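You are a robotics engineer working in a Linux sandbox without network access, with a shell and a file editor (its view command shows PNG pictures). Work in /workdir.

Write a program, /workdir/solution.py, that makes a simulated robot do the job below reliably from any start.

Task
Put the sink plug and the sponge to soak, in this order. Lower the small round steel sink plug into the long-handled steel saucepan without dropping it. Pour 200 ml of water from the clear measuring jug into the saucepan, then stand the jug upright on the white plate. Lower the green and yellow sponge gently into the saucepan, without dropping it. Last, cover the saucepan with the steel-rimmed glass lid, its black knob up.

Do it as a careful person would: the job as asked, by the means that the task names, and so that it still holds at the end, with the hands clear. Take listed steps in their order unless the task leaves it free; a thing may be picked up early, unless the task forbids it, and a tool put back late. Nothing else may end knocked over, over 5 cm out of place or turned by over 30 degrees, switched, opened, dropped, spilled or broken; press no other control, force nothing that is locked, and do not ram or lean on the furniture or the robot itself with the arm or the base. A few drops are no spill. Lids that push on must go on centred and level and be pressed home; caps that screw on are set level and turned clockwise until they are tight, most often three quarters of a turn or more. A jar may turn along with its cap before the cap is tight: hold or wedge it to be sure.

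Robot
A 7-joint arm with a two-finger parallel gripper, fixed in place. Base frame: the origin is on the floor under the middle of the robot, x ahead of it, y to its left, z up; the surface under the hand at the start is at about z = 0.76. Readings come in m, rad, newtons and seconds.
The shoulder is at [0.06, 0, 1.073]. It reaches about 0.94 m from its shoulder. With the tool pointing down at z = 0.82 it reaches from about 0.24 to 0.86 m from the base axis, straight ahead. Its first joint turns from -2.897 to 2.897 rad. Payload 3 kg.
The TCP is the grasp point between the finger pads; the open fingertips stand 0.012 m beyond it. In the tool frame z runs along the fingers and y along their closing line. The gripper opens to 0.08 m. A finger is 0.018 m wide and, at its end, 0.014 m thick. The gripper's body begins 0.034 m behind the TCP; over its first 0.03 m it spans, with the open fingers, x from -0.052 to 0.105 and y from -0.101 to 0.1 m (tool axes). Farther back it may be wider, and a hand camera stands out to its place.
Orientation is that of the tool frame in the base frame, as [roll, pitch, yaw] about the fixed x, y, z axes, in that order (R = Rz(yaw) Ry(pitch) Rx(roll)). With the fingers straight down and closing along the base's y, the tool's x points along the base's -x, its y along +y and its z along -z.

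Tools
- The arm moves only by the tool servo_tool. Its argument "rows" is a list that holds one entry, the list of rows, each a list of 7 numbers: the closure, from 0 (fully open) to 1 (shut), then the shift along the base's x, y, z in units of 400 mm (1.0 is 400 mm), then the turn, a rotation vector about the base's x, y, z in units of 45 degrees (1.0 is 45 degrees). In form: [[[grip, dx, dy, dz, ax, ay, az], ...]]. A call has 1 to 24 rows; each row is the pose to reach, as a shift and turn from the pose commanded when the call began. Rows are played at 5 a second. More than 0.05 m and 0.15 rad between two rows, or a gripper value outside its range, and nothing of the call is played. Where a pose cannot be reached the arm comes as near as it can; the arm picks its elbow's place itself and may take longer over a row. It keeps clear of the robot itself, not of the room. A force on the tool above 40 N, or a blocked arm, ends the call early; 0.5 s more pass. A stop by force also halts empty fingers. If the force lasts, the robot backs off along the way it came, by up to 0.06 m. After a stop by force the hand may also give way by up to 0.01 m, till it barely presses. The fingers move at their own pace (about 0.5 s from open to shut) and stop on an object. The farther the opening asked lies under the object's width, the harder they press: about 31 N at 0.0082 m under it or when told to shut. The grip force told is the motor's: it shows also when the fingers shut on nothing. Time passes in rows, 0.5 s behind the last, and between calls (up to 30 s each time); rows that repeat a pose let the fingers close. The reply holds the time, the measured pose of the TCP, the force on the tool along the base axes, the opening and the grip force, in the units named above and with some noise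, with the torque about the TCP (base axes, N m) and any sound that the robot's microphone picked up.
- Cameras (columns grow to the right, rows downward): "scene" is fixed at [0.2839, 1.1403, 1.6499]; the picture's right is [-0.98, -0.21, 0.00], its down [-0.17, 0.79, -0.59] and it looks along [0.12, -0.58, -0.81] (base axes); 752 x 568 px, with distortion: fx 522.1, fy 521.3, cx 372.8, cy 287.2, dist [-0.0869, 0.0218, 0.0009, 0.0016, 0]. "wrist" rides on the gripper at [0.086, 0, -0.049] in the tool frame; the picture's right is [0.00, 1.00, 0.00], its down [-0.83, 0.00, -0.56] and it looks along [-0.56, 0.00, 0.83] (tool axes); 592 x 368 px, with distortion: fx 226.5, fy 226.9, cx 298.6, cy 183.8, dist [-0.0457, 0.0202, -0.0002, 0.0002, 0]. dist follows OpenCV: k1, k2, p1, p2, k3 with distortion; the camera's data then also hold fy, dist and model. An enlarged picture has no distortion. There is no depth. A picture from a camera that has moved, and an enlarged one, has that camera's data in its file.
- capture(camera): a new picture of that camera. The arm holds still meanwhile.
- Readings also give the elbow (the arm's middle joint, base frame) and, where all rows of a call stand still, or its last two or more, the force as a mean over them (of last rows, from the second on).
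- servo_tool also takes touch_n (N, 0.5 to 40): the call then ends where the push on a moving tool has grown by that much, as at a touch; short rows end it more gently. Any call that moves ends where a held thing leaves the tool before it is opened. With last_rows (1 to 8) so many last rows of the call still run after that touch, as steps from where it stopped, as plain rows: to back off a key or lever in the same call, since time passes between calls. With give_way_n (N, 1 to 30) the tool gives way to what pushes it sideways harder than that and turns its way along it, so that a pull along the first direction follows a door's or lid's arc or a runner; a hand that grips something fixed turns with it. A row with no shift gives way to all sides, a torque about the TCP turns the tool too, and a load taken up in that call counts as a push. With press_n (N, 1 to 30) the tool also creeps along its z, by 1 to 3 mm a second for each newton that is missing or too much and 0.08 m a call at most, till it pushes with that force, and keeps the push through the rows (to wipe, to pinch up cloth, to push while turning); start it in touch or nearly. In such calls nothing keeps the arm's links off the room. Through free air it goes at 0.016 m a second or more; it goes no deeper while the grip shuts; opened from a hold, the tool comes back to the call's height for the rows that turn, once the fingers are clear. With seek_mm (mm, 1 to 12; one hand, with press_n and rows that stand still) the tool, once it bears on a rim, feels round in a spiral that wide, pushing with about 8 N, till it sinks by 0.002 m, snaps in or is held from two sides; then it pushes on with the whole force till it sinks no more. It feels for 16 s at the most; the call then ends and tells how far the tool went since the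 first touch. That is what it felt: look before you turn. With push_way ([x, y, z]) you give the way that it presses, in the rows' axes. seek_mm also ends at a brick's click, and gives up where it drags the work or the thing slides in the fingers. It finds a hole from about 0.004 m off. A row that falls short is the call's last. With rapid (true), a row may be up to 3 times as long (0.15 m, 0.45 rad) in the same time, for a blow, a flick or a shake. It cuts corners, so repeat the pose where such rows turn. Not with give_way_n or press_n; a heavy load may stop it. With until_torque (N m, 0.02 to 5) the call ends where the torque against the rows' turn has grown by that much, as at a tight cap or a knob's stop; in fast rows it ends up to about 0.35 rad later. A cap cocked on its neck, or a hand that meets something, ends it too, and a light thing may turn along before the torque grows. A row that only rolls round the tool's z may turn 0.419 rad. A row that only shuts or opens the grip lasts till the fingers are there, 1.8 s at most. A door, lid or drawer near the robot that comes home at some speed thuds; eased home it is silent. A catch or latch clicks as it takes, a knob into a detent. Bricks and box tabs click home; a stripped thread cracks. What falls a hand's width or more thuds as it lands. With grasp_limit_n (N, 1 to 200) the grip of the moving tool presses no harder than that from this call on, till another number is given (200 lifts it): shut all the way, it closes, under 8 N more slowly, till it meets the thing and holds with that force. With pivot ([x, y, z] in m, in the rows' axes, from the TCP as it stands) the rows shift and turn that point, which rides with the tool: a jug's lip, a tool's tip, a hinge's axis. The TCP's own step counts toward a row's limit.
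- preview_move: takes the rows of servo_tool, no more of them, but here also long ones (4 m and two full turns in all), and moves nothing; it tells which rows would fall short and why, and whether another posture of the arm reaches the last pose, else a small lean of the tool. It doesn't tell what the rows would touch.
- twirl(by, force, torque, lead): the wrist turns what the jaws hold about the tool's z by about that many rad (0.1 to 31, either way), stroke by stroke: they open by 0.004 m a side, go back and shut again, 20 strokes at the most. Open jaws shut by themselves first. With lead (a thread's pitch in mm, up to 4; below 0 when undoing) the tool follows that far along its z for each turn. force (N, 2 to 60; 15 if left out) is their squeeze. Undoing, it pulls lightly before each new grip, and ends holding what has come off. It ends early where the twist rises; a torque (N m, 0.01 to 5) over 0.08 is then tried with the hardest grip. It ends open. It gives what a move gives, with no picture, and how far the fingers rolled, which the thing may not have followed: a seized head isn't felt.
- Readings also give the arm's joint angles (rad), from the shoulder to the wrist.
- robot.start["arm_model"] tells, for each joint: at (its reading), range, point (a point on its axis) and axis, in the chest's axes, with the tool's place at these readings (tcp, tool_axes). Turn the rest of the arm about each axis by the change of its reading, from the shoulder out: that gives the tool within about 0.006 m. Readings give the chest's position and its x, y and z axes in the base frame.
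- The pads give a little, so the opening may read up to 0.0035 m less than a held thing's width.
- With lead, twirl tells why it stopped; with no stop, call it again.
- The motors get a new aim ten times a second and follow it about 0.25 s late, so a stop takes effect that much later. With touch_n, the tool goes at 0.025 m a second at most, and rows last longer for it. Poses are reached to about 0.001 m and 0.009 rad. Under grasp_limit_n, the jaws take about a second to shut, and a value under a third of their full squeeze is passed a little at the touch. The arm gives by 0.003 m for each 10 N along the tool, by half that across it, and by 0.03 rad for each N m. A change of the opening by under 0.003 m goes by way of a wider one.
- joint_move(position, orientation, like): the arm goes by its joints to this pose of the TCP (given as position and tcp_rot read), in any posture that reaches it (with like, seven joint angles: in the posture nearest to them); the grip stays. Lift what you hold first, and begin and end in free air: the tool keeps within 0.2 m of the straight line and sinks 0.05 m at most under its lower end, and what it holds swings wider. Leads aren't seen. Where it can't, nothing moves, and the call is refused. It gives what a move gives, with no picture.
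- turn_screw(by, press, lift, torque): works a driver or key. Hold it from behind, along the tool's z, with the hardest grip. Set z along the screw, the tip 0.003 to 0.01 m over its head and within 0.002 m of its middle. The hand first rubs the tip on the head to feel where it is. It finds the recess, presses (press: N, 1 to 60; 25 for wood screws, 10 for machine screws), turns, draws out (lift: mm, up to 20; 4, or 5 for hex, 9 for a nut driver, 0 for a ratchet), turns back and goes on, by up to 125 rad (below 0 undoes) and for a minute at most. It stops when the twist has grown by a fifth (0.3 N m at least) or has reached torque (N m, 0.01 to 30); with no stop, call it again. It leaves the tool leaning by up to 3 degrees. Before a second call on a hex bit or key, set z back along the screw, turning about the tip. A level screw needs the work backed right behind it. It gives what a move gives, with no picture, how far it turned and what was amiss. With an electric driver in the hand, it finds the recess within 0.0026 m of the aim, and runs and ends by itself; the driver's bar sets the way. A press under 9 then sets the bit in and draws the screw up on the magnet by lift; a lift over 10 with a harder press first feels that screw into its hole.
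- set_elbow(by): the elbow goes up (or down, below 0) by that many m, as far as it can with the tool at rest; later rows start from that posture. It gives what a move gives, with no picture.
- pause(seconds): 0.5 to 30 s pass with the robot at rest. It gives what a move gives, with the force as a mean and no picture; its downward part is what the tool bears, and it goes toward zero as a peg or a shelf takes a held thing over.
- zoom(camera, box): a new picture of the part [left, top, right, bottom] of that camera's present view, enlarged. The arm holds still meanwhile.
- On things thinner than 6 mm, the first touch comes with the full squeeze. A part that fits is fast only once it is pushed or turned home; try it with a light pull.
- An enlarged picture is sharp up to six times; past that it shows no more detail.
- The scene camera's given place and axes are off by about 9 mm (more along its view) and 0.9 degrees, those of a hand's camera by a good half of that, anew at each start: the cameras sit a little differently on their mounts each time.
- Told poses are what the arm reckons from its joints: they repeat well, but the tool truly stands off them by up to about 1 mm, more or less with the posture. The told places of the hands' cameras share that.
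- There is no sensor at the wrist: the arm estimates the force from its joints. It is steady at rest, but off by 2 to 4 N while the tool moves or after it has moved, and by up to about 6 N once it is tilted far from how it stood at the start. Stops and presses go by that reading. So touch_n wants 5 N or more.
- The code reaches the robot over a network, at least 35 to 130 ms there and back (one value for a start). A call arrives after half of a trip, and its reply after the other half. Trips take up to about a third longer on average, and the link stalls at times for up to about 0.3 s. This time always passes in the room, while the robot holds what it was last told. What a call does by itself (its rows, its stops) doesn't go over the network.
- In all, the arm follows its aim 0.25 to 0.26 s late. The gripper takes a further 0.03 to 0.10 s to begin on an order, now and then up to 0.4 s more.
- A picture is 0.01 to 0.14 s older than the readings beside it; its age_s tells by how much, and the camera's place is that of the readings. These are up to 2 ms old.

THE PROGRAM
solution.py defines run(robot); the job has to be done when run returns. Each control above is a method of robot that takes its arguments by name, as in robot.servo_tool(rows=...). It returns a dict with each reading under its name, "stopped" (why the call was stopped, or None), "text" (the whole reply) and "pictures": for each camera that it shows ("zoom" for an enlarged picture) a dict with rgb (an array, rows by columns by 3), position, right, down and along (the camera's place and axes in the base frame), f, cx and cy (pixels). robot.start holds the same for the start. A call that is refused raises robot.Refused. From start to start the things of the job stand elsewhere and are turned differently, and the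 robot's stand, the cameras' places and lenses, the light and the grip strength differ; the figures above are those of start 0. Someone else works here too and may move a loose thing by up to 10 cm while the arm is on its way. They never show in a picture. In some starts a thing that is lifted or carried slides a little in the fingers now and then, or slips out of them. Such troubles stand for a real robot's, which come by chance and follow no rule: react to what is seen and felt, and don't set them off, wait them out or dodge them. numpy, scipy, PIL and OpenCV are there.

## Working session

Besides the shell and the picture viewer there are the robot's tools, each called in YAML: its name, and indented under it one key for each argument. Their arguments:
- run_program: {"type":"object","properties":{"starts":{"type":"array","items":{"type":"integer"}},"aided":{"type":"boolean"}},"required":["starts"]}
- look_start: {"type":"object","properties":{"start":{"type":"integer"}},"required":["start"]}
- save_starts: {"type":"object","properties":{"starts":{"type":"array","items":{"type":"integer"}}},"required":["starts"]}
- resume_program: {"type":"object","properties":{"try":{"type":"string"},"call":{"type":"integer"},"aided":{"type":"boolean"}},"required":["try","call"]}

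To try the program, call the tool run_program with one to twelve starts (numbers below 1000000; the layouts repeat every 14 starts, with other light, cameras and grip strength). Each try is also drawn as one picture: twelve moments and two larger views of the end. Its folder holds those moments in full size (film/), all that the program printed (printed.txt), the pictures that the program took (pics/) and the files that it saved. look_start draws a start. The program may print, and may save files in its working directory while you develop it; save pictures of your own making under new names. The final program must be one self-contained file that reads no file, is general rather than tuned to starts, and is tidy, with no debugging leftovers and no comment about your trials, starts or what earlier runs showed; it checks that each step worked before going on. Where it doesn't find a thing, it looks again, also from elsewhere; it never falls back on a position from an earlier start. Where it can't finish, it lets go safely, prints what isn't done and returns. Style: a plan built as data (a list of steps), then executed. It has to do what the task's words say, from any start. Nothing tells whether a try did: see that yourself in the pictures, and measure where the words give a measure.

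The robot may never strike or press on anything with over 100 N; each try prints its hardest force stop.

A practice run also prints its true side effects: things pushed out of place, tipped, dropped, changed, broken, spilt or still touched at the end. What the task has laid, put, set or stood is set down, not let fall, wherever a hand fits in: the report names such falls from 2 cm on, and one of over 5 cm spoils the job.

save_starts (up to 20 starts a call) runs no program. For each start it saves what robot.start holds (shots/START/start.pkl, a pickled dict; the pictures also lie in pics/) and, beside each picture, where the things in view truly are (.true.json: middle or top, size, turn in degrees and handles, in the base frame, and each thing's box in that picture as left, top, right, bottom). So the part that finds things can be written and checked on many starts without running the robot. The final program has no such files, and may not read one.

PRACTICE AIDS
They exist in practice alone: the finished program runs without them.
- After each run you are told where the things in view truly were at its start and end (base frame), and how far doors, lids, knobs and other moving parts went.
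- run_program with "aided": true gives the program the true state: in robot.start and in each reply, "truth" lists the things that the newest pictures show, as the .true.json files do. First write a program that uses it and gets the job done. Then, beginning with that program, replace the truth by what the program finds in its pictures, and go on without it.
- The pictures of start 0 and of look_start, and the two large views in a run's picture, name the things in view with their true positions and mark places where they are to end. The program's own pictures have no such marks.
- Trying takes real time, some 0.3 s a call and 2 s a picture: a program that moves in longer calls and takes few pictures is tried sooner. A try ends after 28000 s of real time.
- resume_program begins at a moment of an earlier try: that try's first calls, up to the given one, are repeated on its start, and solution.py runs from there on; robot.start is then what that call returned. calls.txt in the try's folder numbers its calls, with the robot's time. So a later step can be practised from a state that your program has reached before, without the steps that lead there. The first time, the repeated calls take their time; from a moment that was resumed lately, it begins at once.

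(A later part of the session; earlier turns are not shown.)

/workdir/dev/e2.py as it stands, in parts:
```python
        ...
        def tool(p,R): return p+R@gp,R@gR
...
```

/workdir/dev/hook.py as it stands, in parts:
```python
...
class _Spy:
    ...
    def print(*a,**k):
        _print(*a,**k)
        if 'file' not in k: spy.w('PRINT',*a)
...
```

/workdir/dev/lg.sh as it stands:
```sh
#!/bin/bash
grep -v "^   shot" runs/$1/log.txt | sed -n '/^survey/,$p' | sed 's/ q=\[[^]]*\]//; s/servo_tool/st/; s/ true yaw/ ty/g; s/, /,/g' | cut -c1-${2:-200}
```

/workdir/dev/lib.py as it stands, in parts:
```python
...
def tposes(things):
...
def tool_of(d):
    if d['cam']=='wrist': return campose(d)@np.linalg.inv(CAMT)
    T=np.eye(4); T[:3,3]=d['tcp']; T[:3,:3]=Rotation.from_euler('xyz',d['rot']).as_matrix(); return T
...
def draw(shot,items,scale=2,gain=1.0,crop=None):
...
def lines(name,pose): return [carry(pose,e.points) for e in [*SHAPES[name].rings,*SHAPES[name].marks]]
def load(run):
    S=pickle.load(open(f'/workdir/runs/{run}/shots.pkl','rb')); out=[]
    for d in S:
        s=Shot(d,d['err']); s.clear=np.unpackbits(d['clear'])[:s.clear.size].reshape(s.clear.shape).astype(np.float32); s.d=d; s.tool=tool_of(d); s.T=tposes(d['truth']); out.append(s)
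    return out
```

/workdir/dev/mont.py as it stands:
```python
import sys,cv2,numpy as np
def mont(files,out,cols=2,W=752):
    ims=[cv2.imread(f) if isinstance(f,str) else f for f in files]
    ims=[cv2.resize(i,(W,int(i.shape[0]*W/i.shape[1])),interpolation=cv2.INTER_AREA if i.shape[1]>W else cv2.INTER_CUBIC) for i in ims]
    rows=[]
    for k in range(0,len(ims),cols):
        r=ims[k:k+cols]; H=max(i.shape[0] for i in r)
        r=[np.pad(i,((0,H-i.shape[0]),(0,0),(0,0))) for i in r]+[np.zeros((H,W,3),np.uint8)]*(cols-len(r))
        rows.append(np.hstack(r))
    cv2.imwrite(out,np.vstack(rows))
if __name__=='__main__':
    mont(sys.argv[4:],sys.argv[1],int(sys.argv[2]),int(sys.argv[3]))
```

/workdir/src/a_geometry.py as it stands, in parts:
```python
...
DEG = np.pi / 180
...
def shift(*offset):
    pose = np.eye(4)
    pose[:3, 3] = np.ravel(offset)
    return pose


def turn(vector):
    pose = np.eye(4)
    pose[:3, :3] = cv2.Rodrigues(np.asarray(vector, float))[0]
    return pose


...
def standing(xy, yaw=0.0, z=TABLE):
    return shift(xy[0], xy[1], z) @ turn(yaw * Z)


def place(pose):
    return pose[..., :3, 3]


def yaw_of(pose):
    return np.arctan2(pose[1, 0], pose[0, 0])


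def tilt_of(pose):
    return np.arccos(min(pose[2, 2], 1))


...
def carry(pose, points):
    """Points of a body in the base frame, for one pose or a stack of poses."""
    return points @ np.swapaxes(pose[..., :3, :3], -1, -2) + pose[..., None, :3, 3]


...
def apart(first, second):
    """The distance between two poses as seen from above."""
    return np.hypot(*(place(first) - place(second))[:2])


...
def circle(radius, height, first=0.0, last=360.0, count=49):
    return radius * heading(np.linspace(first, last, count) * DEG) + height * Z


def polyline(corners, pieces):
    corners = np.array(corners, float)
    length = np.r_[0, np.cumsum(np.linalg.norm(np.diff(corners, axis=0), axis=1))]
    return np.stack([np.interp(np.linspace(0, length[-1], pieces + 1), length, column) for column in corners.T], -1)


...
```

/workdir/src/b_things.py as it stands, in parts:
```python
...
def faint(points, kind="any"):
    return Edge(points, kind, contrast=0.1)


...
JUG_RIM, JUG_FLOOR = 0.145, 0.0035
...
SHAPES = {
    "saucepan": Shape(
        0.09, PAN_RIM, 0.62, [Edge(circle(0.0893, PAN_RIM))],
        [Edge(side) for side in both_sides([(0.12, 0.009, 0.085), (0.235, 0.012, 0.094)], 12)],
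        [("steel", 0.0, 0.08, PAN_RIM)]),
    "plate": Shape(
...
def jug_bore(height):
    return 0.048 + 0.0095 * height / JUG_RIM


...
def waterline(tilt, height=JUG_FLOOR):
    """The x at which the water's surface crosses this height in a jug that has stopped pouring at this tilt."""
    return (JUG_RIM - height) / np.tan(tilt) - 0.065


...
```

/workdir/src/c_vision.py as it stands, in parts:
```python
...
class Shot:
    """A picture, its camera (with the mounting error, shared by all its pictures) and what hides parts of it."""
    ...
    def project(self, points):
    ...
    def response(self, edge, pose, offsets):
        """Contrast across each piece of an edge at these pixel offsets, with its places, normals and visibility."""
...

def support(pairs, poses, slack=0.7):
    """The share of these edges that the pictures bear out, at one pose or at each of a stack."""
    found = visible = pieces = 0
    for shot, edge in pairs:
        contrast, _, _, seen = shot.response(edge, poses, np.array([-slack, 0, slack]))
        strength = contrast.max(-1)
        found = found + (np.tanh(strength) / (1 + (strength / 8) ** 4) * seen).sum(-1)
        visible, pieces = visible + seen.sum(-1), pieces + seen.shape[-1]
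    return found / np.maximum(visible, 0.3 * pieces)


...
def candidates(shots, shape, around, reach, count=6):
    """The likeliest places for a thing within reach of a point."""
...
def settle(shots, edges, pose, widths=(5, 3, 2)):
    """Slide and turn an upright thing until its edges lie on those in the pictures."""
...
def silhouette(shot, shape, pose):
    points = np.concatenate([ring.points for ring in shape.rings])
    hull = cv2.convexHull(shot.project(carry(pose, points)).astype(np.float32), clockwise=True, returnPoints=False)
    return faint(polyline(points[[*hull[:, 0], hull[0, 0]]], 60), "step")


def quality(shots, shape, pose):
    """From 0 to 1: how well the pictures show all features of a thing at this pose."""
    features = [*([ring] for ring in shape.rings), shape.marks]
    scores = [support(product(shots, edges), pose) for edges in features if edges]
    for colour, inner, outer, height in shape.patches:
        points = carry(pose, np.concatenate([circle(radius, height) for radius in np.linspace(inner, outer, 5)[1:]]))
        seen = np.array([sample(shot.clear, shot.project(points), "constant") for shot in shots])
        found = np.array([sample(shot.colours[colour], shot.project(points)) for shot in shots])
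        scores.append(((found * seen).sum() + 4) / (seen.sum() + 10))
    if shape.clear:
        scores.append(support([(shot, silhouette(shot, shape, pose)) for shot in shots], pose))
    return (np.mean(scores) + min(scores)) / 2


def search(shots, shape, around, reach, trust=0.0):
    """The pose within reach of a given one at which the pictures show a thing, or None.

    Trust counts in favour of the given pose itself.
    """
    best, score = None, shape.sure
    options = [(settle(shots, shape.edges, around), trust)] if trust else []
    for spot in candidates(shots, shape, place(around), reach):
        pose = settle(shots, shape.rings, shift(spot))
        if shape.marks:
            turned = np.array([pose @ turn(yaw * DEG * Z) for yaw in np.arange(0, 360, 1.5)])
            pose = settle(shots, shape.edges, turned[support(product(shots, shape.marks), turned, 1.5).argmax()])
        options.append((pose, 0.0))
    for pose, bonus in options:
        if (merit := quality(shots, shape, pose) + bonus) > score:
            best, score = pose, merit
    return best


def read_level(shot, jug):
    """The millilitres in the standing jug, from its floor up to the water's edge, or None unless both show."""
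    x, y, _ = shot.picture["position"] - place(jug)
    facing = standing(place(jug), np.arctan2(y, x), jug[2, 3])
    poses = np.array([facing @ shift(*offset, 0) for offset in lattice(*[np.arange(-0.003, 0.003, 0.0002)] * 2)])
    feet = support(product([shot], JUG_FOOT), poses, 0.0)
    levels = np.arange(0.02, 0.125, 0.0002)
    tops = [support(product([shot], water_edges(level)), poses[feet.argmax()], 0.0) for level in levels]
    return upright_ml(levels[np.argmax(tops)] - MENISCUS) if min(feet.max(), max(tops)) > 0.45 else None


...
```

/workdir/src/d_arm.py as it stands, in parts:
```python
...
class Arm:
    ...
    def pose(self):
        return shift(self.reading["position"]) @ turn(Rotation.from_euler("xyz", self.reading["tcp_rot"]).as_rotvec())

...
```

```bash
cd /workdir && cat > dev/t23.py <<'EOF'
from lib import *
import re
# collect read_tilt shots
keep={}
for run in sorted(glob.glob('/workdir/runs/01[456]_*')):
    log=open(run+'/log.txt').read(); run=run.split('/')[-1]
    ids=[int(i) for i in re.findall(r'shot (\d+) wrist jug\nread_tilt',log)]
    if not ids: continue
    S=pickle.load(open(f'/workdir/runs/{run}/shots.pkl','rb'))
    keep[run]=[S[i-2:i+1] for i in ids]
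pickle.dump(keep,open('/workdir/dev/tilts.pkl','wb'))
EOF
python dev/t23.py; ls -la dev/tilts.pkl; cat > dev/t24.py <<'EOF'
from lib import *
K=pickle.load(open('/workdir/dev/tilts.pkl','rb'))
def shot(d):
    s=Shot(d,d['err']); s.clear=np.unpackbits(d['clear'])[:s.clear.size].reshape(s.clear.shape).astype(np.float32); s.d=d; s.tool=tool_of(d); return s
if __name__=='__main__':
  ims=[]
  for run in sys.argv[1:]:
    for L in K[run][-3:]:
        s=shot(L[2]); pose=s.tool@s.d['seat']; t=tilt_of(pose)
        im=draw(s,[carry(pose,circle(0.05,0.001)),carry(pose@shift(waterline(t)*X),polyline([(0,-.04,JUG_FLOOR),(0,.04,JUG_FLOOR)],8))],1,min(2,110/s.d['rgb'].mean()))
        uv=s.project(carry(pose,circle(0.06,0.001))); lo=np.maximum(uv.min(0).astype(int),0); hi=uv.max(0).astype(int); ims.append(im[lo[1]:hi[1],lo[0]:hi[0]].copy()); print(im.shape,ims[-1].shape)
  mont(ims,'/workdir/view/a.png',3,520)
EOF
rm -f view/a.png; python dev/t24.py 016_start27 016_start26 016_start31 016_start22 | head -2
```

```text
-rw-r--r-- 1 agent agent 212222256 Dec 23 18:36 dev/tilts.pkl
(373, 592, 3) (124, 173, 3)
(373, 592, 3) (124, 174, 3)
```

View /workdir/view/a.png

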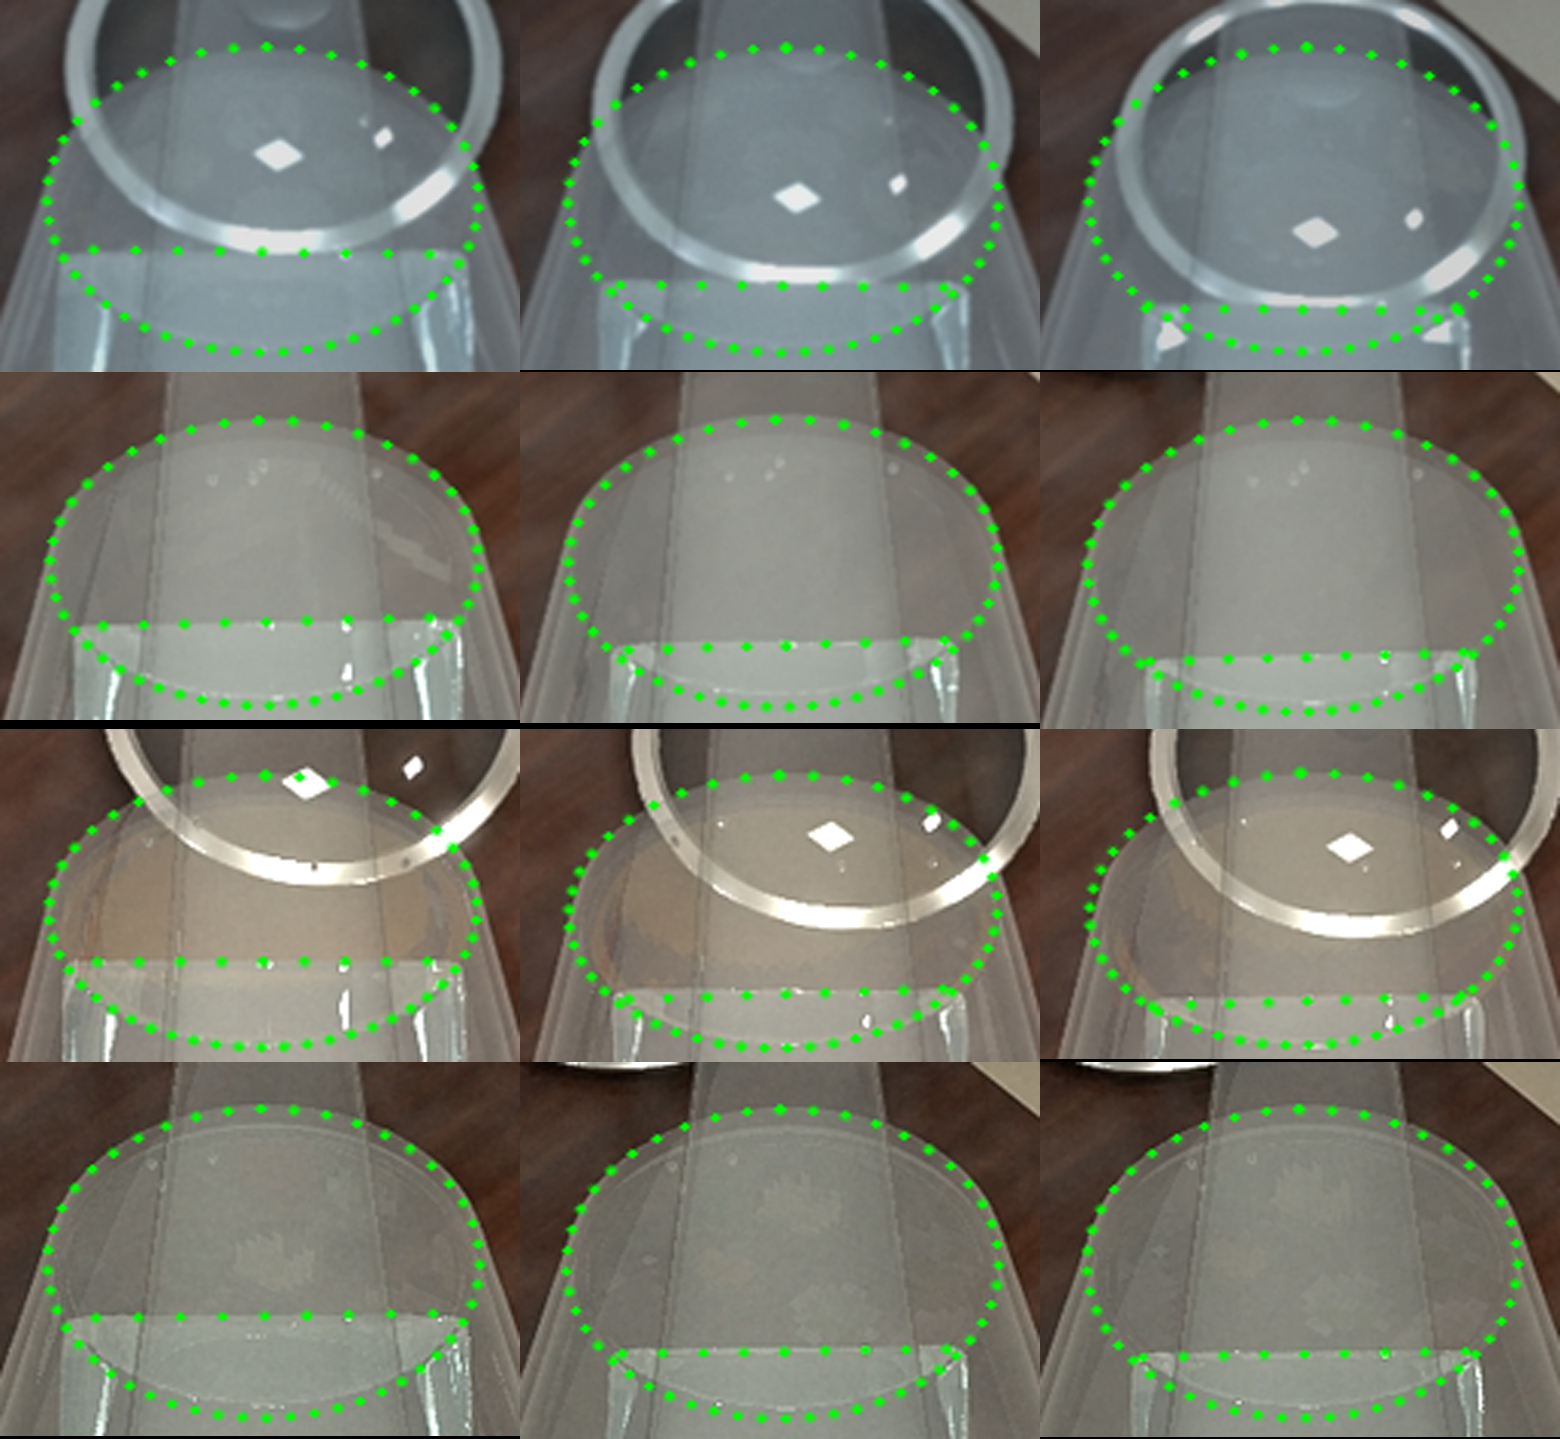

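```bash
cd /workdir/dev && cat > t25.py <<'EOF'
from t24 import *
def rt(s,q=50,sig=99,span=4,cap=99,half=0.04):
    pose=s.tool@s.d['seat']; offs=np.arange(-span,span,0.05); tilts=tilt_of(pose)+offs*DEG
    line=faint(polyline([(0,-half,JUG_FLOOR),(0,half,JUG_FLOOR)],16),"step")
    c=s.response(line,np.array([pose@shift(waterline(t)*X) for t in tilts]),np.zeros(1))[0][...,0]
    sc=np.percentile(c,q,axis=1)*np.exp(-(offs/sig)**2/2)
    i=sc.argmax(); return offs[i],sc[i],sc[abs(offs-offs[i])>1.2].max()
for run,LL in K.items():
    S=[shot(L[2]) for L in LL]
    print(run[2:].replace('start',''),*[' '.join('%.1f(%.1f/%.1f)'%rt(s,**kw) for s in S[:4])+' |' for kw in(dict(),dict(q=25,sig=2.5))])
EOF
python t25.py
```

```text
4_0 -0.0(0.9/0.3) -0.5(1.0/0.1) -0.2(1.1/0.1) | 0.1(0.8/0.1) -0.5(0.7/0.1) -0.3(1.0/0.0) |
4_4 0.1(1.5/0.0) -0.9(1.2/0.1) -0.7(1.3/0.1) | 0.1(1.2/0.0) -0.7(1.0/0.0) -0.6(1.1/0.0) |
5_1 -1.0(0.8/0.2) -1.9(0.8/0.2) | -1.5(0.3/0.1) -1.6(0.4/0.1) |
5_10 -0.3(0.7/0.2) -0.4(0.5/0.1) | -0.0(0.1/0.0) -1.0(0.0/0.0) |
5_11 -0.1(1.0/0.1) -0.7(0.5/0.1) -0.3(0.4/0.2) | -1.0(0.1/-0.0) -1.7(0.0/-0.0) -1.7(0.0/-0.0) |
5_12 -0.2(1.1/0.2) -0.6(1.1/0.2) -0.6(1.0/0.3) | -0.3(1.0/0.1) -0.7(0.9/0.1) -0.8(0.9/0.1) |
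5_13 -0.9(0.5/0.2) -1.7(1.3/0.1) -1.5(1.2/0.2) | -1.7(0.1/-0.0) -2.0(0.5/-0.0) -1.7(0.6/0.0) |
5_2 -0.3(1.0/0.1) -0.9(0.9/0.1) -0.6(0.8/0.1) -0.7(0.9/0.1) | -0.5(0.8/0.1) -0.8(0.8/0.1) -0.6(0.7/0.1) -0.7(0.7/0.1) |
5_3 -0.3(1.5/0.1) -0.9(1.6/0.2) -0.7(1.3/0.3) | -0.4(1.1/0.0) -1.1(1.2/0.1) -0.5(1.1/0.1) |
5_5 -0.5(0.6/0.1) -1.1(0.9/0.2) | -0.9(0.1/0.0) -1.2(0.3/0.0) |
5_6 -1.5(1.1/0.2) -2.2(1.1/0.2) -2.0(1.5/0.1) | -1.5(0.8/0.1) -2.1(0.7/0.1) -1.9(0.8/0.0) |
5_7 -0.3(1.1/0.2) -1.3(1.1/0.3) -1.1(1.2/0.1) | -0.6(0.9/-0.0) -1.3(0.8/0.0) -1.1(1.0/0.0) |
5_8 -0.1(1.1/0.3) -1.2(1.0/0.1) -1.4(1.0/0.2) | 0.0(1.0/0.0) -1.2(0.8/0.1) -1.3(0.8/0.2) |
5_9 -0.7(1.2/0.2) -1.0(1.4/0.1) -1.3(1.6/0.1) -1.0(1.5/0.1) | -0.7(1.0/0.2) -1.0(1.1/0.0) -1.2(1.2/-0.0) -1.0(1.2/0.0) |
6_20 -0.2(1.4/0.0) -0.6(1.5/0.1) -0.8(1.4/0.1) | -0.3(1.2/-0.0) -0.7(1.1/0.0) -0.7(1.1/0.0) |
6_21 -0.1(1.1/0.1) -0.6(1.2/0.1) -0.1(1.2/0.1) | 0.1(0.7/0.0) -0.6(0.8/-0.0) -0.3(0.7/0.0) |
6_22 -0.0(1.2/0.2) -0.7(1.7/0.0) -0.5(1.6/0.0) | -0.1(1.1/0.0) -0.7(1.4/-0.0) -0.4(1.4/-0.0) |
6_23 0.0(1.5/0.1) -0.1(1.2/0.1) -0.1(1.2/0.1) | 0.2(1.0/0.1) -0.1(1.1/0.0) -0.1(1.0/0.1) |
6_24 -0.1(1.2/0.3) -0.7(1.5/0.0) 0.1(1.4/0.1) | 0.1(1.0/0.0) -0.6(1.1/0.0) -0.1(1.0/-0.0) |
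6_25 -0.6(1.5/0.1) -1.1(1.5/0.1) -0.9(1.5/0.1) | -0.6(1.2/0.0) -1.2(1.1/0.0) -0.9(1.3/0.0) |
6_26 -0.1(1.2/0.1) -0.5(1.2/0.1) -0.4(1.2/0.1) | 0.0(1.0/0.0) -0.6(1.0/0.0) -0.4(1.1/0.1) |
6_27 0.1(0.8/0.4) -3.5(0.5/0.3) -1.6(0.6/0.5) | 1.5(-0.0/-0.0) 3.9(-0.0/-0.0) -3.6(0.0/-0.0) |
6_28 -1.0(1.1/0.3) -1.2(1.1/0.1) -1.2(1.0/0.2) -1.1(1.1/0.2) | -0.8(0.9/0.2) -1.1(0.8/0.0) -0.9(0.9/0.1) -1.0(0.9/0.1) |
6_30 -0.5(1.3/0.1) -0.8(1.2/0.1) -0.8(1.0/0.1) | -0.4(1.0/0.0) -1.0(0.9/0.0) -0.8(0.9/0.1) |
6_31 -0.2(1.3/0.2) -1.2(1.3/0.1) -0.9(1.2/0.1) | -0.2(1.0/0.0) -0.9(0.9/0.0) -0.7(1.1/0.1) |
```

```bash
cd /workdir && dev/lg.sh 016_start26 150 | sed -n '/STEP read/,/sight_held/p' | grep -v "#" | head -24; cat > dev/q.py <<'EOF'
import sys,re,glob,collections
import numpy as np
R=collections.defaultdict(list)
for pat in sys.argv[1:]:
  for f in sorted(glob.glob(f'/workdir/runs/{pat}*/log.txt')):
    step=''
    for l in open(f):
        if l.startswith('STEP'): step=l.split()[1]+l.split()[3][:3]
        m=re.match(r'\s+search (\w+) \[([\d, -]+)\] (\S+) (None|<.*>) q=(\S+)(?: err \[(.*?)\])?',l)
        if m and (step!='findthi' or m[2].count(',')>2):
            e=np.hypot(*map(float,m[6].split(',')[:2])) if m[6] else np.nan
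            R[(step,m[1],m[3],m[2].count(',')+1)].append((float(m[5]),m[4]=='None',e,f.split('/')[-2][9:]))
for k,v in R.items():
    v.sort(); es=sorted((x[2],x[3]) for x in v if x[2]==x[2])
    print(*k,'n',len(v),'miss',sum(x[1] for x in v),'low',*['%.2f@%s'%(x[0],x[3]) for x in v[:3]],'med %.2f'%v[len(v)//2][0],'err',*['%.1f@%s'%x for x in es[-2:]])
EOF
python dev/q.py 013 016
```

```text
STEP read the jug's level [94s]
choose (.,.) -> 2 cost 0.57 twist 104 [95s]
   search jug [12,13] 0.05 <[0.1599,0.6697,0.76] yaw 0.1 tilt 0.0> q=0.75 err [0.2,-0.2,0.5] ty 0.0 tilt 0
PRINT The jug holds about 300 ml.
STEP pour 200 ml into the saucepan [102s]
choose (.,.) -> 2 cost 0.61 twist 104 [102s]
   search jug [15,16] 0.05 <[0.1599,0.6698,0.76] yaw 0.1 tilt 0.0> q=0.75 err [0.2,-0.2,0.5] ty 0.0 tilt 0
   search jug [17,18] 0.15 None q=0.26 
   search jug [17] 0.15 None q=0.21 
   search jug [18] 0.15 None q=0.31 
   search jug [19,20] 0.0 <[0.1594,0.6697,0.76] yaw -0.8 tilt 0.0> q=0.64 err [-0.3,-0.5,0.5] ty 0.0 tilt 0
PRINT Setback in 'pour 200 ml into the saucepan': the jug is not where the hand went.
choose (.,.) -> 2 cost 0.56 twist 103 [123s]
   search jug [21,22] 0.05 <[0.16,0.6699,0.76] yaw 0.1 tilt 0.0> q=0.75 err [0.3,-0.1,0.5] ty 0.0 tilt 0
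   search jug [23,24] 0.15 <[0.1576,0.6688,0.76] yaw 0.8 tilt 0.0> q=0.46 err [-2.1,-1.0,0.5] ty 0.0 tilt 0
   SEAT jug [0.4,-0.6,0.2] tilt 2 mine 0.6
   SEAT jug [0.4,-0.6,0.2] tilt 2 mine 0.6
sight_held () -> None 0.75 sh25 <[0.148,0.6719,0.9243] yaw 1.1 tilt 1.5> grip <[0.0691,0.0,0.127] yaw -0.8 tilt 158.3> err [-0.7,0.3,0.7] ty 1.0 tilt 
findthi saucepan 0.0 5 n 18 miss 0 low 0.86@27 0.88@5 0.88@29 med 0.90 err 1.9@20 2.5@22
findthi plate 0.0 5 n 18 miss 0 low 0.93@29 0.93@1 0.94@6 med 0.96 err 2.5@5 3.6@22
findthi lid 0.0 5 n 18 miss 0 low 0.80@2 0.83@1 0.83@31 med 0.92 err 1.9@20 3.6@22
findthi plug 0.0 5 n 18 miss 0 low 0.90@4 0.91@26 0.91@6 med 0.97 err 1.7@20 1.8@22
findthi sponge 0.0 5 n 18 miss 0 low 0.73@25 0.80@2 0.86@31 med 0.88 err 1.6@22 1.6@23
findthi jug 0.0 5 n 18 miss 0 low 0.62@24 0.65@30 0.65@20 med 0.69 err 1.4@1 1.8@22
findthi jar 0.0 5 n 18 miss 0 low 0.83@6 0.86@30 0.88@27 med 0.92 err 1.7@23 2.5@22
findthi grinder 0.0 5 n 18 miss 1 low 0.26@5 0.72@23 0.75@22 med 0.84 err
lowerplu plug 0.05 2 n 21 miss 0 low 0.84@28 0.87@6 0.88@20 med 0.91 err 1.8@23 2.7@28
lowerplu plug 0.15 2 n 20 miss 0 low 0.74@6 0.77@6 0.80@21 med 0.90 err 2.1@2 18.7@6
lowerplu saucepan 0.05 2 n 25 miss 9 low 0.29@29 0.29@29 0.29@29 med 0.71 err 164.6@6 164.7@21
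lowerplu plugPLACED 0.05 1 n 17 miss 0 low 0.77@27 0.79@23 0.79@5 med 0.84 err 2.3@28 2.4@22
pourml jug 0.05 2 n 18 miss 0 low 0.62@3 0.62@24 0.67@31 med 0.71 err 1.9@6 2.4@22
pourml jug 0.15 2 n 18 miss 1 low 0.26@26 0.41@1 0.46@26 med 0.64 err 2.7@22 3.0@20
pourml saucepan 0.05 2 n 17 miss 0 low 0.62@20 0.63@27 0.64@2 med 0.68 err 3.0@22 3.1@28
pourml saucepan 0.15 2 n 17 miss 0 low 0.48@6 0.67@21 0.69@27 med 0.79 err 2.5@20 2.6@25
standjug plate 0.05 2 n 17 miss 0 low 0.82@6 0.83@21 0.84@26 med 0.90 err 1.5@21 2.6@22
standjug jugPLACED 0.05 1 n 17 miss 0 low 0.58@6 0.59@31 0.59@3 med 0.64 err 2.0@23 2.6@28
lowerspo sponge 0.05 2 n 17 miss 0 low 0.67@21 0.83@31 0.86@6 med 0.88 err 1.7@28 2.1@2
lowerspo sponge 0.15 2 n 17 miss 0 low 0.52@2 0.58@22 0.64@30 med 0.86 err 1.5@2 1.7@30
lowerspo saucepan 0.05 2 n 17 miss 3 low 0.48@5 0.48@6 0.49@21 med 0.90 err 2.3@27 2.8@22
lowerspo spongePLACED 0.05 1 n 16 miss 0 low 0.92@22 0.92@23 0.92@5 med 0.93 err 14.1@30 15.4@6
coversau lid 0.05 2 n 18 miss 0 low 0.79@2 0.83@22 0.86@30 med 0.92 err 1.8@28 2.4@22
coversau lid 0.15 2 n 17 miss 0 low 0.67@2 0.73@26 0.74@30 med 0.80 err 1.8@22 42.7@23
coversau saucepan 0.05 2 n 16 miss 3 low 0.47@21 0.47@6 0.58@27 med 0.70 err 2.3@4 2.5@25
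coversau lidPLACED 0.05 1 n 16 miss 0 low 0.58@23 0.59@24 0.61@25 med 0.69 err 2.9@28 3.4@25
lowerspo saucepan 0.05 1 n 3 miss 0 low 0.61@5 0.63@6 0.65@21 med 0.63 err 1.5@21 1.6@6
coversau saucepan 0.05 1 n 4 miss 1 low 0.39@27 0.58@27 0.66@6 med 0.66 err 1.4@6 3.6@27
readjug jug 0.05 2 n 11 miss 0 low 0.62@24 0.69@31 0.69@20 med 0.71 err 1.5@23 2.2@22
pourml jug 0.15 1 n 2 miss 2 low 0.21@26 0.31@26 med 0.31 err
pourml jug 0.0 2 n 1 miss 0 low 0.64@26 med 0.64 err 0.6@26
lowerplu saucepan 0.05 1 n 18 miss 17 low 0.26@29 0.26@29 0.26@29 med 0.31 err 163.7@30
lowerplu saucepan 0.0 2 n 8 miss 0 low 0.86@29 0.86@29 0.87@29 med 0.87 err 0.8@29 0.9@29
```

```bash
cd /workdir && cat > dev/t26.py <<'EOF'
from lib import *
import re,os
# collect glances
os.makedirs('/workdir/dev/gl',exist_ok=True)
for pat in sys.argv[1:]:
  for run in sorted(glob.glob(f'/workdir/runs/{pat}_*')):
    S=pickle.load(open(run+'/shots.pkl','rb')); keep=[]; seen=set()
    for l in open(run+'/log.txt'):
        if l.startswith('STEP'): step=l.split()[1]+l.split()[3][:3]
        m=re.match(r'\s+search ([a-z]+) \[(\d+), (\d+)\] (0\.[01]5)',l)
        if m and sum(k[:3]==(step,m[1],float(m[4])) for k in keep)<2: keep.append((step,m[1],float(m[4]),S[int(m[2])],S[int(m[3])]))
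    pickle.dump(keep,open(f'/workdir/dev/gl/{run.split("/")[-1]}.pkl','wb'))
EOF
python dev/t26.py 013 016; du -sh dev/gl; nproc; cat > dev/t27.py <<'EOF'
from lib import *
def shot(d):
    s=Shot(d,d['err']); s.clear=np.unpackbits(d['clear'])[:s.clear.size].reshape(s.clear.shape).astype(np.float32); s.d=d; return s
if __name__=='__main__':
  ims=[]
  for f in sorted(glob.glob('/workdir/dev/gl/*.pkl')):
    for step,name,trust,a,b in pickle.load(open(f,'rb')):
        if name=='jug' and trust>0.1:
            shots=[shot(a),shot(b)]; sh=SHAPES[name]; p0=a['where'][name]; pose=settle(shots,sh.edges,p0)
            def fs(shots,pose): return ' '.join('%.2f'%v for v in [support(product(shots,e),pose) for e in ([sh.rings[0]],[sh.rings[1]],sh.marks)]+[support([(s,silhouette(s,sh,pose)) for s in shots],pose)])
            print(f[25:-4],'q %.2f'%quality(shots,sh,pose),fs(shots,pose),'|',fs(shots[:1],pose),'|',fs(shots[1:],pose),'d %.1f'%(1000*apart(pose,p0)))
            if f[25:-4] in('26','1') and len(ims)<4: ims+=[draw(s,lines(name,pose),2,1.3,None if s is shots[0] else 1) for s in shots]
  mont(ims,'/workdir/view/a.png',2,700)
EOF
rm -f view/a.png; python dev/t27.py
```

```text
498M	dev/gl
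2
1 q 0.41 0.32 0.54 0.29 0.57 | 0.47 0.42 0.29 0.54 | 0.00 0.78 0.00 0.50 d 1.7
2 q 0.66 0.67 0.58 0.80 0.71 | 0.44 0.59 0.70 0.76 | 0.77 0.57 0.91 0.68 d 0.5
3 q 0.64 0.59 0.61 0.67 0.63 | 0.44 0.55 0.55 0.58 | 0.65 0.68 0.81 0.66 d 0.8
4 q 0.65 0.59 0.66 0.71 0.63 | 0.43 0.57 0.69 0.53 | 0.66 0.74 0.73 0.71 d 1.3
5 q 0.62 0.67 0.54 0.65 0.64 | 0.72 0.55 0.68 0.65 | 0.65 0.53 0.62 0.63 d 0.8
6 q 0.70 0.67 0.66 0.70 0.71 | 0.69 0.60 0.73 0.71 | 0.66 0.73 0.68 0.70 d 0.0
20 q 0.57 0.62 0.64 0.75 0.46 | 0.70 0.55 0.74 0.41 | 0.55 0.74 0.77 0.50 d 2.4
21 q 0.71 0.68 0.68 0.75 0.70 | 0.66 0.56 0.75 0.67 | 0.68 0.78 0.74 0.73 d 0.2
22 q 0.69 0.66 0.65 0.83 0.64 | 0.49 0.58 0.75 0.51 | 0.81 0.73 0.92 0.76 d 1.7
23 q 0.55 0.42 0.68 0.71 0.68 | 0.03 0.55 0.59 0.76 | 0.64 0.81 0.97 0.62 d 1.0
24 q 0.60 0.60 0.54 0.65 0.58 | 0.32 0.54 0.49 0.54 | 0.72 0.53 0.85 0.61 d 0.7
25 q 0.66 0.72 0.58 0.73 0.67 | 0.48 0.54 0.66 0.61 | 0.81 0.62 0.85 0.71 d 0.7
26 q 0.30 0.09 0.48 0.44 0.53 | 0.11 0.38 0.38 0.48 | 0.01 0.72 0.56 0.60 d 2.4
26 q 0.46 0.35 0.47 0.47 0.54 | 0.38 0.38 0.44 0.48 | 0.15 0.68 0.54 0.58 d 2.6
27 q 0.62 0.53 0.58 0.75 0.73 | 0.62 0.53 0.73 0.70 | 0.16 0.63 0.80 0.77 d 1.0
28 q 0.65 0.63 0.62 0.59 0.76 | 0.28 0.65 0.34 0.67 | 0.77 0.59 0.84 0.82 d 0.8
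30 q 0.65 0.66 0.58 0.75 0.63 | 0.58 0.54 0.67 0.65 | 0.69 0.63 0.82 0.62 d 0.1
31 q 0.59 0.73 0.57 0.69 0.49 | 0.54 0.55 0.52 0.28 | 0.81 0.60 0.90 0.69 d 1.9
```

View /workdir/view/a.png

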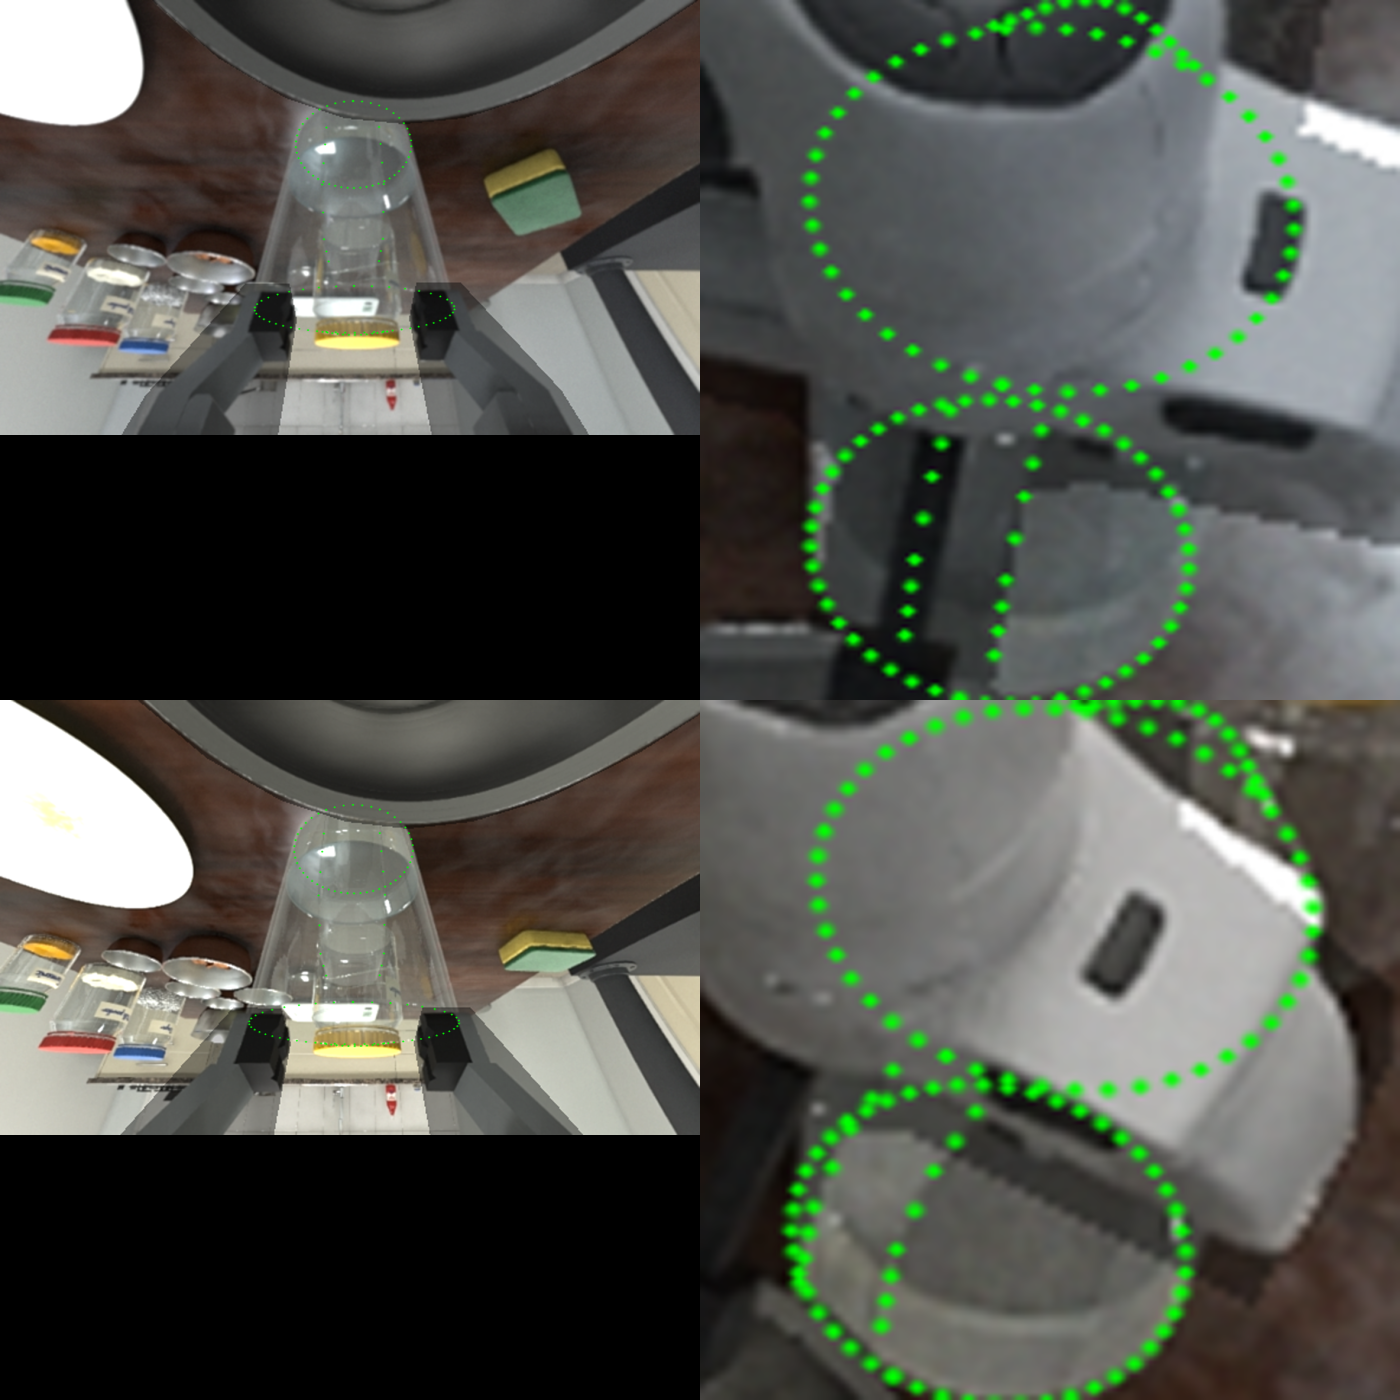

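```bash
cd /workdir && cat > dev/ed.py <<'EOF'
def sub(f,a,b):
    f='/workdir/'+f; s=open(f).read(); assert s.count(a)==1,(f,a,s.count(a)); open(f,'w').write(s.replace(a,b))
def between(f,a,b,new):
    f='/workdir/'+f; s=open(f).read(); i=s.index(a); j=s.index(b,i) if b else len(s); open(f,'w').write(s[:i]+new+s[j:])
EOF
cd dev && python - <<'EOF'
from lib import *
def ml(x0,c,k):
    t=np.arctan((JUG_RIM-JUG_FLOOR)/(x0+c)); h=np.linspace(JUG_FLOOR,JUG_RIM,200); sh=np.clip(((JUG_RIM-h)/np.tan(t)-c)/jug_bore(h),-1,1)
    return t/DEG,(jug_bore(h)**2*(np.arccos(-sh)+sh*np.sqrt(1-sh**2))).mean()*(JUG_RIM-JUG_FLOOR)*1e6+k
for x0 in(-0.0193,-0.008,0.015): print(ml(x0,.065,13),ml(x0,.063,5),ml(x0,.063,0))
from ed import *
sub('src/c_vision.py','''def support(pairs, poses, slack=0.7):
    """The share of these edges that the pictures bear out, at one pose or at each of a stack."""''','''def support(pairs, poses, slack=0.7, unseen=0.0):
    """The share of these edges that the pictures bear out, at one pose or at each of a stack.

    Where little of them is in view, the share tends to unseen.
    """''')
sub('src/c_vision.py','''    return found / np.maximum(visible, 0.3 * pieces)''','''    wanting = np.maximum(0.3 * pieces - visible, 0)
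    return (found + unseen * wanting) / (visible + wanting)''')
sub('src/c_vision.py','''def quality(shots, shape, pose):''','''def quality(shots, shape, pose, turn_known=False):''')
sub('src/c_vision.py','''    features = [*([ring] for ring in shape.rings), shape.marks]
    scores = [support(product(shots, edges), pose) for edges in features if edges]
''','''    scores = [support(product(shots, [ring]), pose) for ring in shape.rings]
    if shape.marks:
        scores.append(support(product(shots, shape.marks), pose, unseen=0.7 * turn_known))
''')
between('src/c_vision.py','def search(','def read_level','''def search(shots, shape, around, reach, trust=0.0):
    """The pose within reach of a given one at which the pictures show a thing, or None.

    Trust counts in favour of the given pose itself.
    """
    options = [(shape.sure, None)]
    if trust:
        pose = settle(shots, shape.edges, around)
        options.append((quality(shots, shape, pose, turn_known=True) + trust, pose))
    for spot in candidates(shots, shape, place(around), reach):
        pose = settle(shots, shape.rings, shift(spot))
        if shape.marks:
            turned = np.array([pose @ turn(yaw * DEG * Z) for yaw in np.arange(0, 360, 1.5)])
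            pose = settle(shots, shape.edges, turned[support(product(shots, shape.marks), turned, 1.5).argmax()])
        options.append((quality(shots, shape, pose), pose))
    return max(options, key=lambda option: option[0])[1]


''')
EOF
cat > t28.py <<'EOF'
from t27 import *
import collections
R=collections.defaultdict(list)
for f in sorted(glob.glob('/workdir/dev/gl/*.pkl')):
    for step,name,trust,a,b in pickle.load(open(f,'rb')):
        if name=='saucepan':
            shots=[shot(a),shot(b)]; sh=SHAPES[name]; T=tposes(a['truth'])[name]; p0=standing(place(a['where'][name]),yaw_of(T)); pose=settle(shots,sh.edges,p0)
            q=quality(shots,sh,pose,True)
            turned=np.array([pose@turn(y*DEG*Z) for y in np.arange(15,345,1.5)]); alt=settle(shots,sh.edges,turned[support(product(shots,sh.marks),turned,1.5).argmax()])
            qa=quality(shots,sh,alt)
            R[step,trust].append((q,f[25:-4]))
            if q<0.68 or qa>q-0.05: print(f[25:-4],step,trust,'q %.2f alt %.2f'%(q,qa),*['ring %.2f marks %.2f seen %d'%(support(product([s],sh.rings),pose),support(product([s],sh.marks),pose),sum(s.response(e,pose,np.zeros(1))[3].sum() for e in sh.marks)) for s in shots],'dyaw %.1f'%((yaw_of(pose)-yaw_of(T))/DEG))
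for k,v in R.items(): print(k,*['%.2f'%x[0] for x in sorted(v)])
EOF
python t28.py
```

```text
(np.float64(72.10119339669039), np.float64(100.71308159982375)) (np.float64(72.83753757844052), np.float64(97.89476862424574)) (np.float64(72.83753757844052), np.float64(92.89476862424574))
(np.float64(68.05910015135107), np.float64(161.3927229436137)) (np.float64(68.75926526008328), np.float64(160.01224599126263)) (np.float64(68.75926526008328), np.float64(155.01224599126263))
(np.float64(60.51744016438097), np.float64(303.3046312134659)) (np.float64(61.13483121144883), np.float64(303.9667149926835)) (np.float64(61.13483121144883), np.float64(298.9667149926835))
2 pourml 0.05 q 0.64 alt 0.35 ring 0.14 marks 0.58 seen 24 ring 0.91 marks 0.96 seen 24 dyaw 0.4
2 coversau 0.05 q 0.66 alt 0.43 ring 0.68 marks 0.80 seen 24 ring 0.81 marks 0.47 seen 17 dyaw -0.8
4 pourml 0.15 q 0.57 alt 0.46 ring -0.01 marks 0.91 seen 20 ring 0.91 marks 0.00 seen 24 dyaw -1.3
6 pourml 0.05 q 0.66 alt 0.43 ring 0.22 marks 0.95 seen 24 ring 0.95 marks 0.40 seen 24 dyaw -0.8
6 pourml 0.15 q 0.48 alt 0.49 ring -0.00 marks 0.51 seen 23 ring 0.89 marks 0.02 seen 20 dyaw -0.6
20 pourml 0.05 q 0.62 alt 0.38 ring 0.27 marks 0.65 seen 24 ring 0.69 marks 0.98 seen 24 dyaw 0.6
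21 pourml 0.05 q 0.64 alt 0.41 ring 0.15 marks 0.95 seen 24 ring 0.95 marks 0.37 seen 24 dyaw -0.4
21 pourml 0.15 q 0.67 alt 0.46 ring -0.01 marks 0.80 seen 22 ring 0.77 marks 0.08 seen 8 dyaw -0.8
22 pourml 0.05 q 0.66 alt 0.36 ring 0.17 marks 0.66 seen 24 ring 0.92 marks 0.98 seen 24 dyaw 0.9
26 pourml 0.05 q 0.67 alt 0.37 ring 0.31 marks 0.67 seen 24 ring 0.81 marks 0.95 seen 24 dyaw 0.5
27 lowerplu 0.05 q 0.46 alt 0.38 ring 0.82 marks 0.00 seen 0 ring 0.95 marks 0.23 seen 24 dyaw 2.2
27 pourml 0.05 q 0.63 alt 0.38 ring 0.17 marks 0.69 seen 24 ring 0.87 marks 0.78 seen 24 dyaw -0.3
27 lowerspo 0.05 q 0.61 alt 0.45 ring 0.91 marks 0.13 seen 1 ring 0.97 marks 0.42 seen 24 dyaw -0.4
27 coversau 0.05 q 0.58 alt 0.40 ring 0.68 marks 0.26 seen 2 ring 0.94 marks 0.45 seen 24 dyaw -0.7
31 coversau 0.05 q 0.65 alt 0.40 ring 0.83 marks 0.09 seen 4 ring 0.92 marks 0.96 seen 24 dyaw 0.6
('lowerplu', 0.05) 0.46 0.76 0.76 0.77 0.77 0.79 0.82 0.83 0.84 0.84 0.85 0.85 0.87 0.88 0.90 0.91 0.92 0.93 0.94
('pourml', 0.05) 0.62 0.63 0.64 0.64 0.66 0.66 0.67 0.68 0.68 0.69 0.69 0.70 0.70 0.71 0.73 0.73 0.81
('pourml', 0.15) 0.48 0.57 0.67 0.69 0.72 0.73 0.73 0.76 0.78 0.79 0.80 0.82 0.85 0.85 0.85 0.87 0.87
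('lowerspo', 0.05) 0.61 0.81 0.82 0.82 0.84 0.85 0.85 0.89 0.90 0.90 0.91 0.92 0.93 0.94 0.94 0.94 0.95
('coversau', 0.05) 0.58 0.65 0.66 0.68 0.69 0.69 0.70 0.71 0.71 0.71 0.72 0.72 0.74 0.76 0.77 0.79
```

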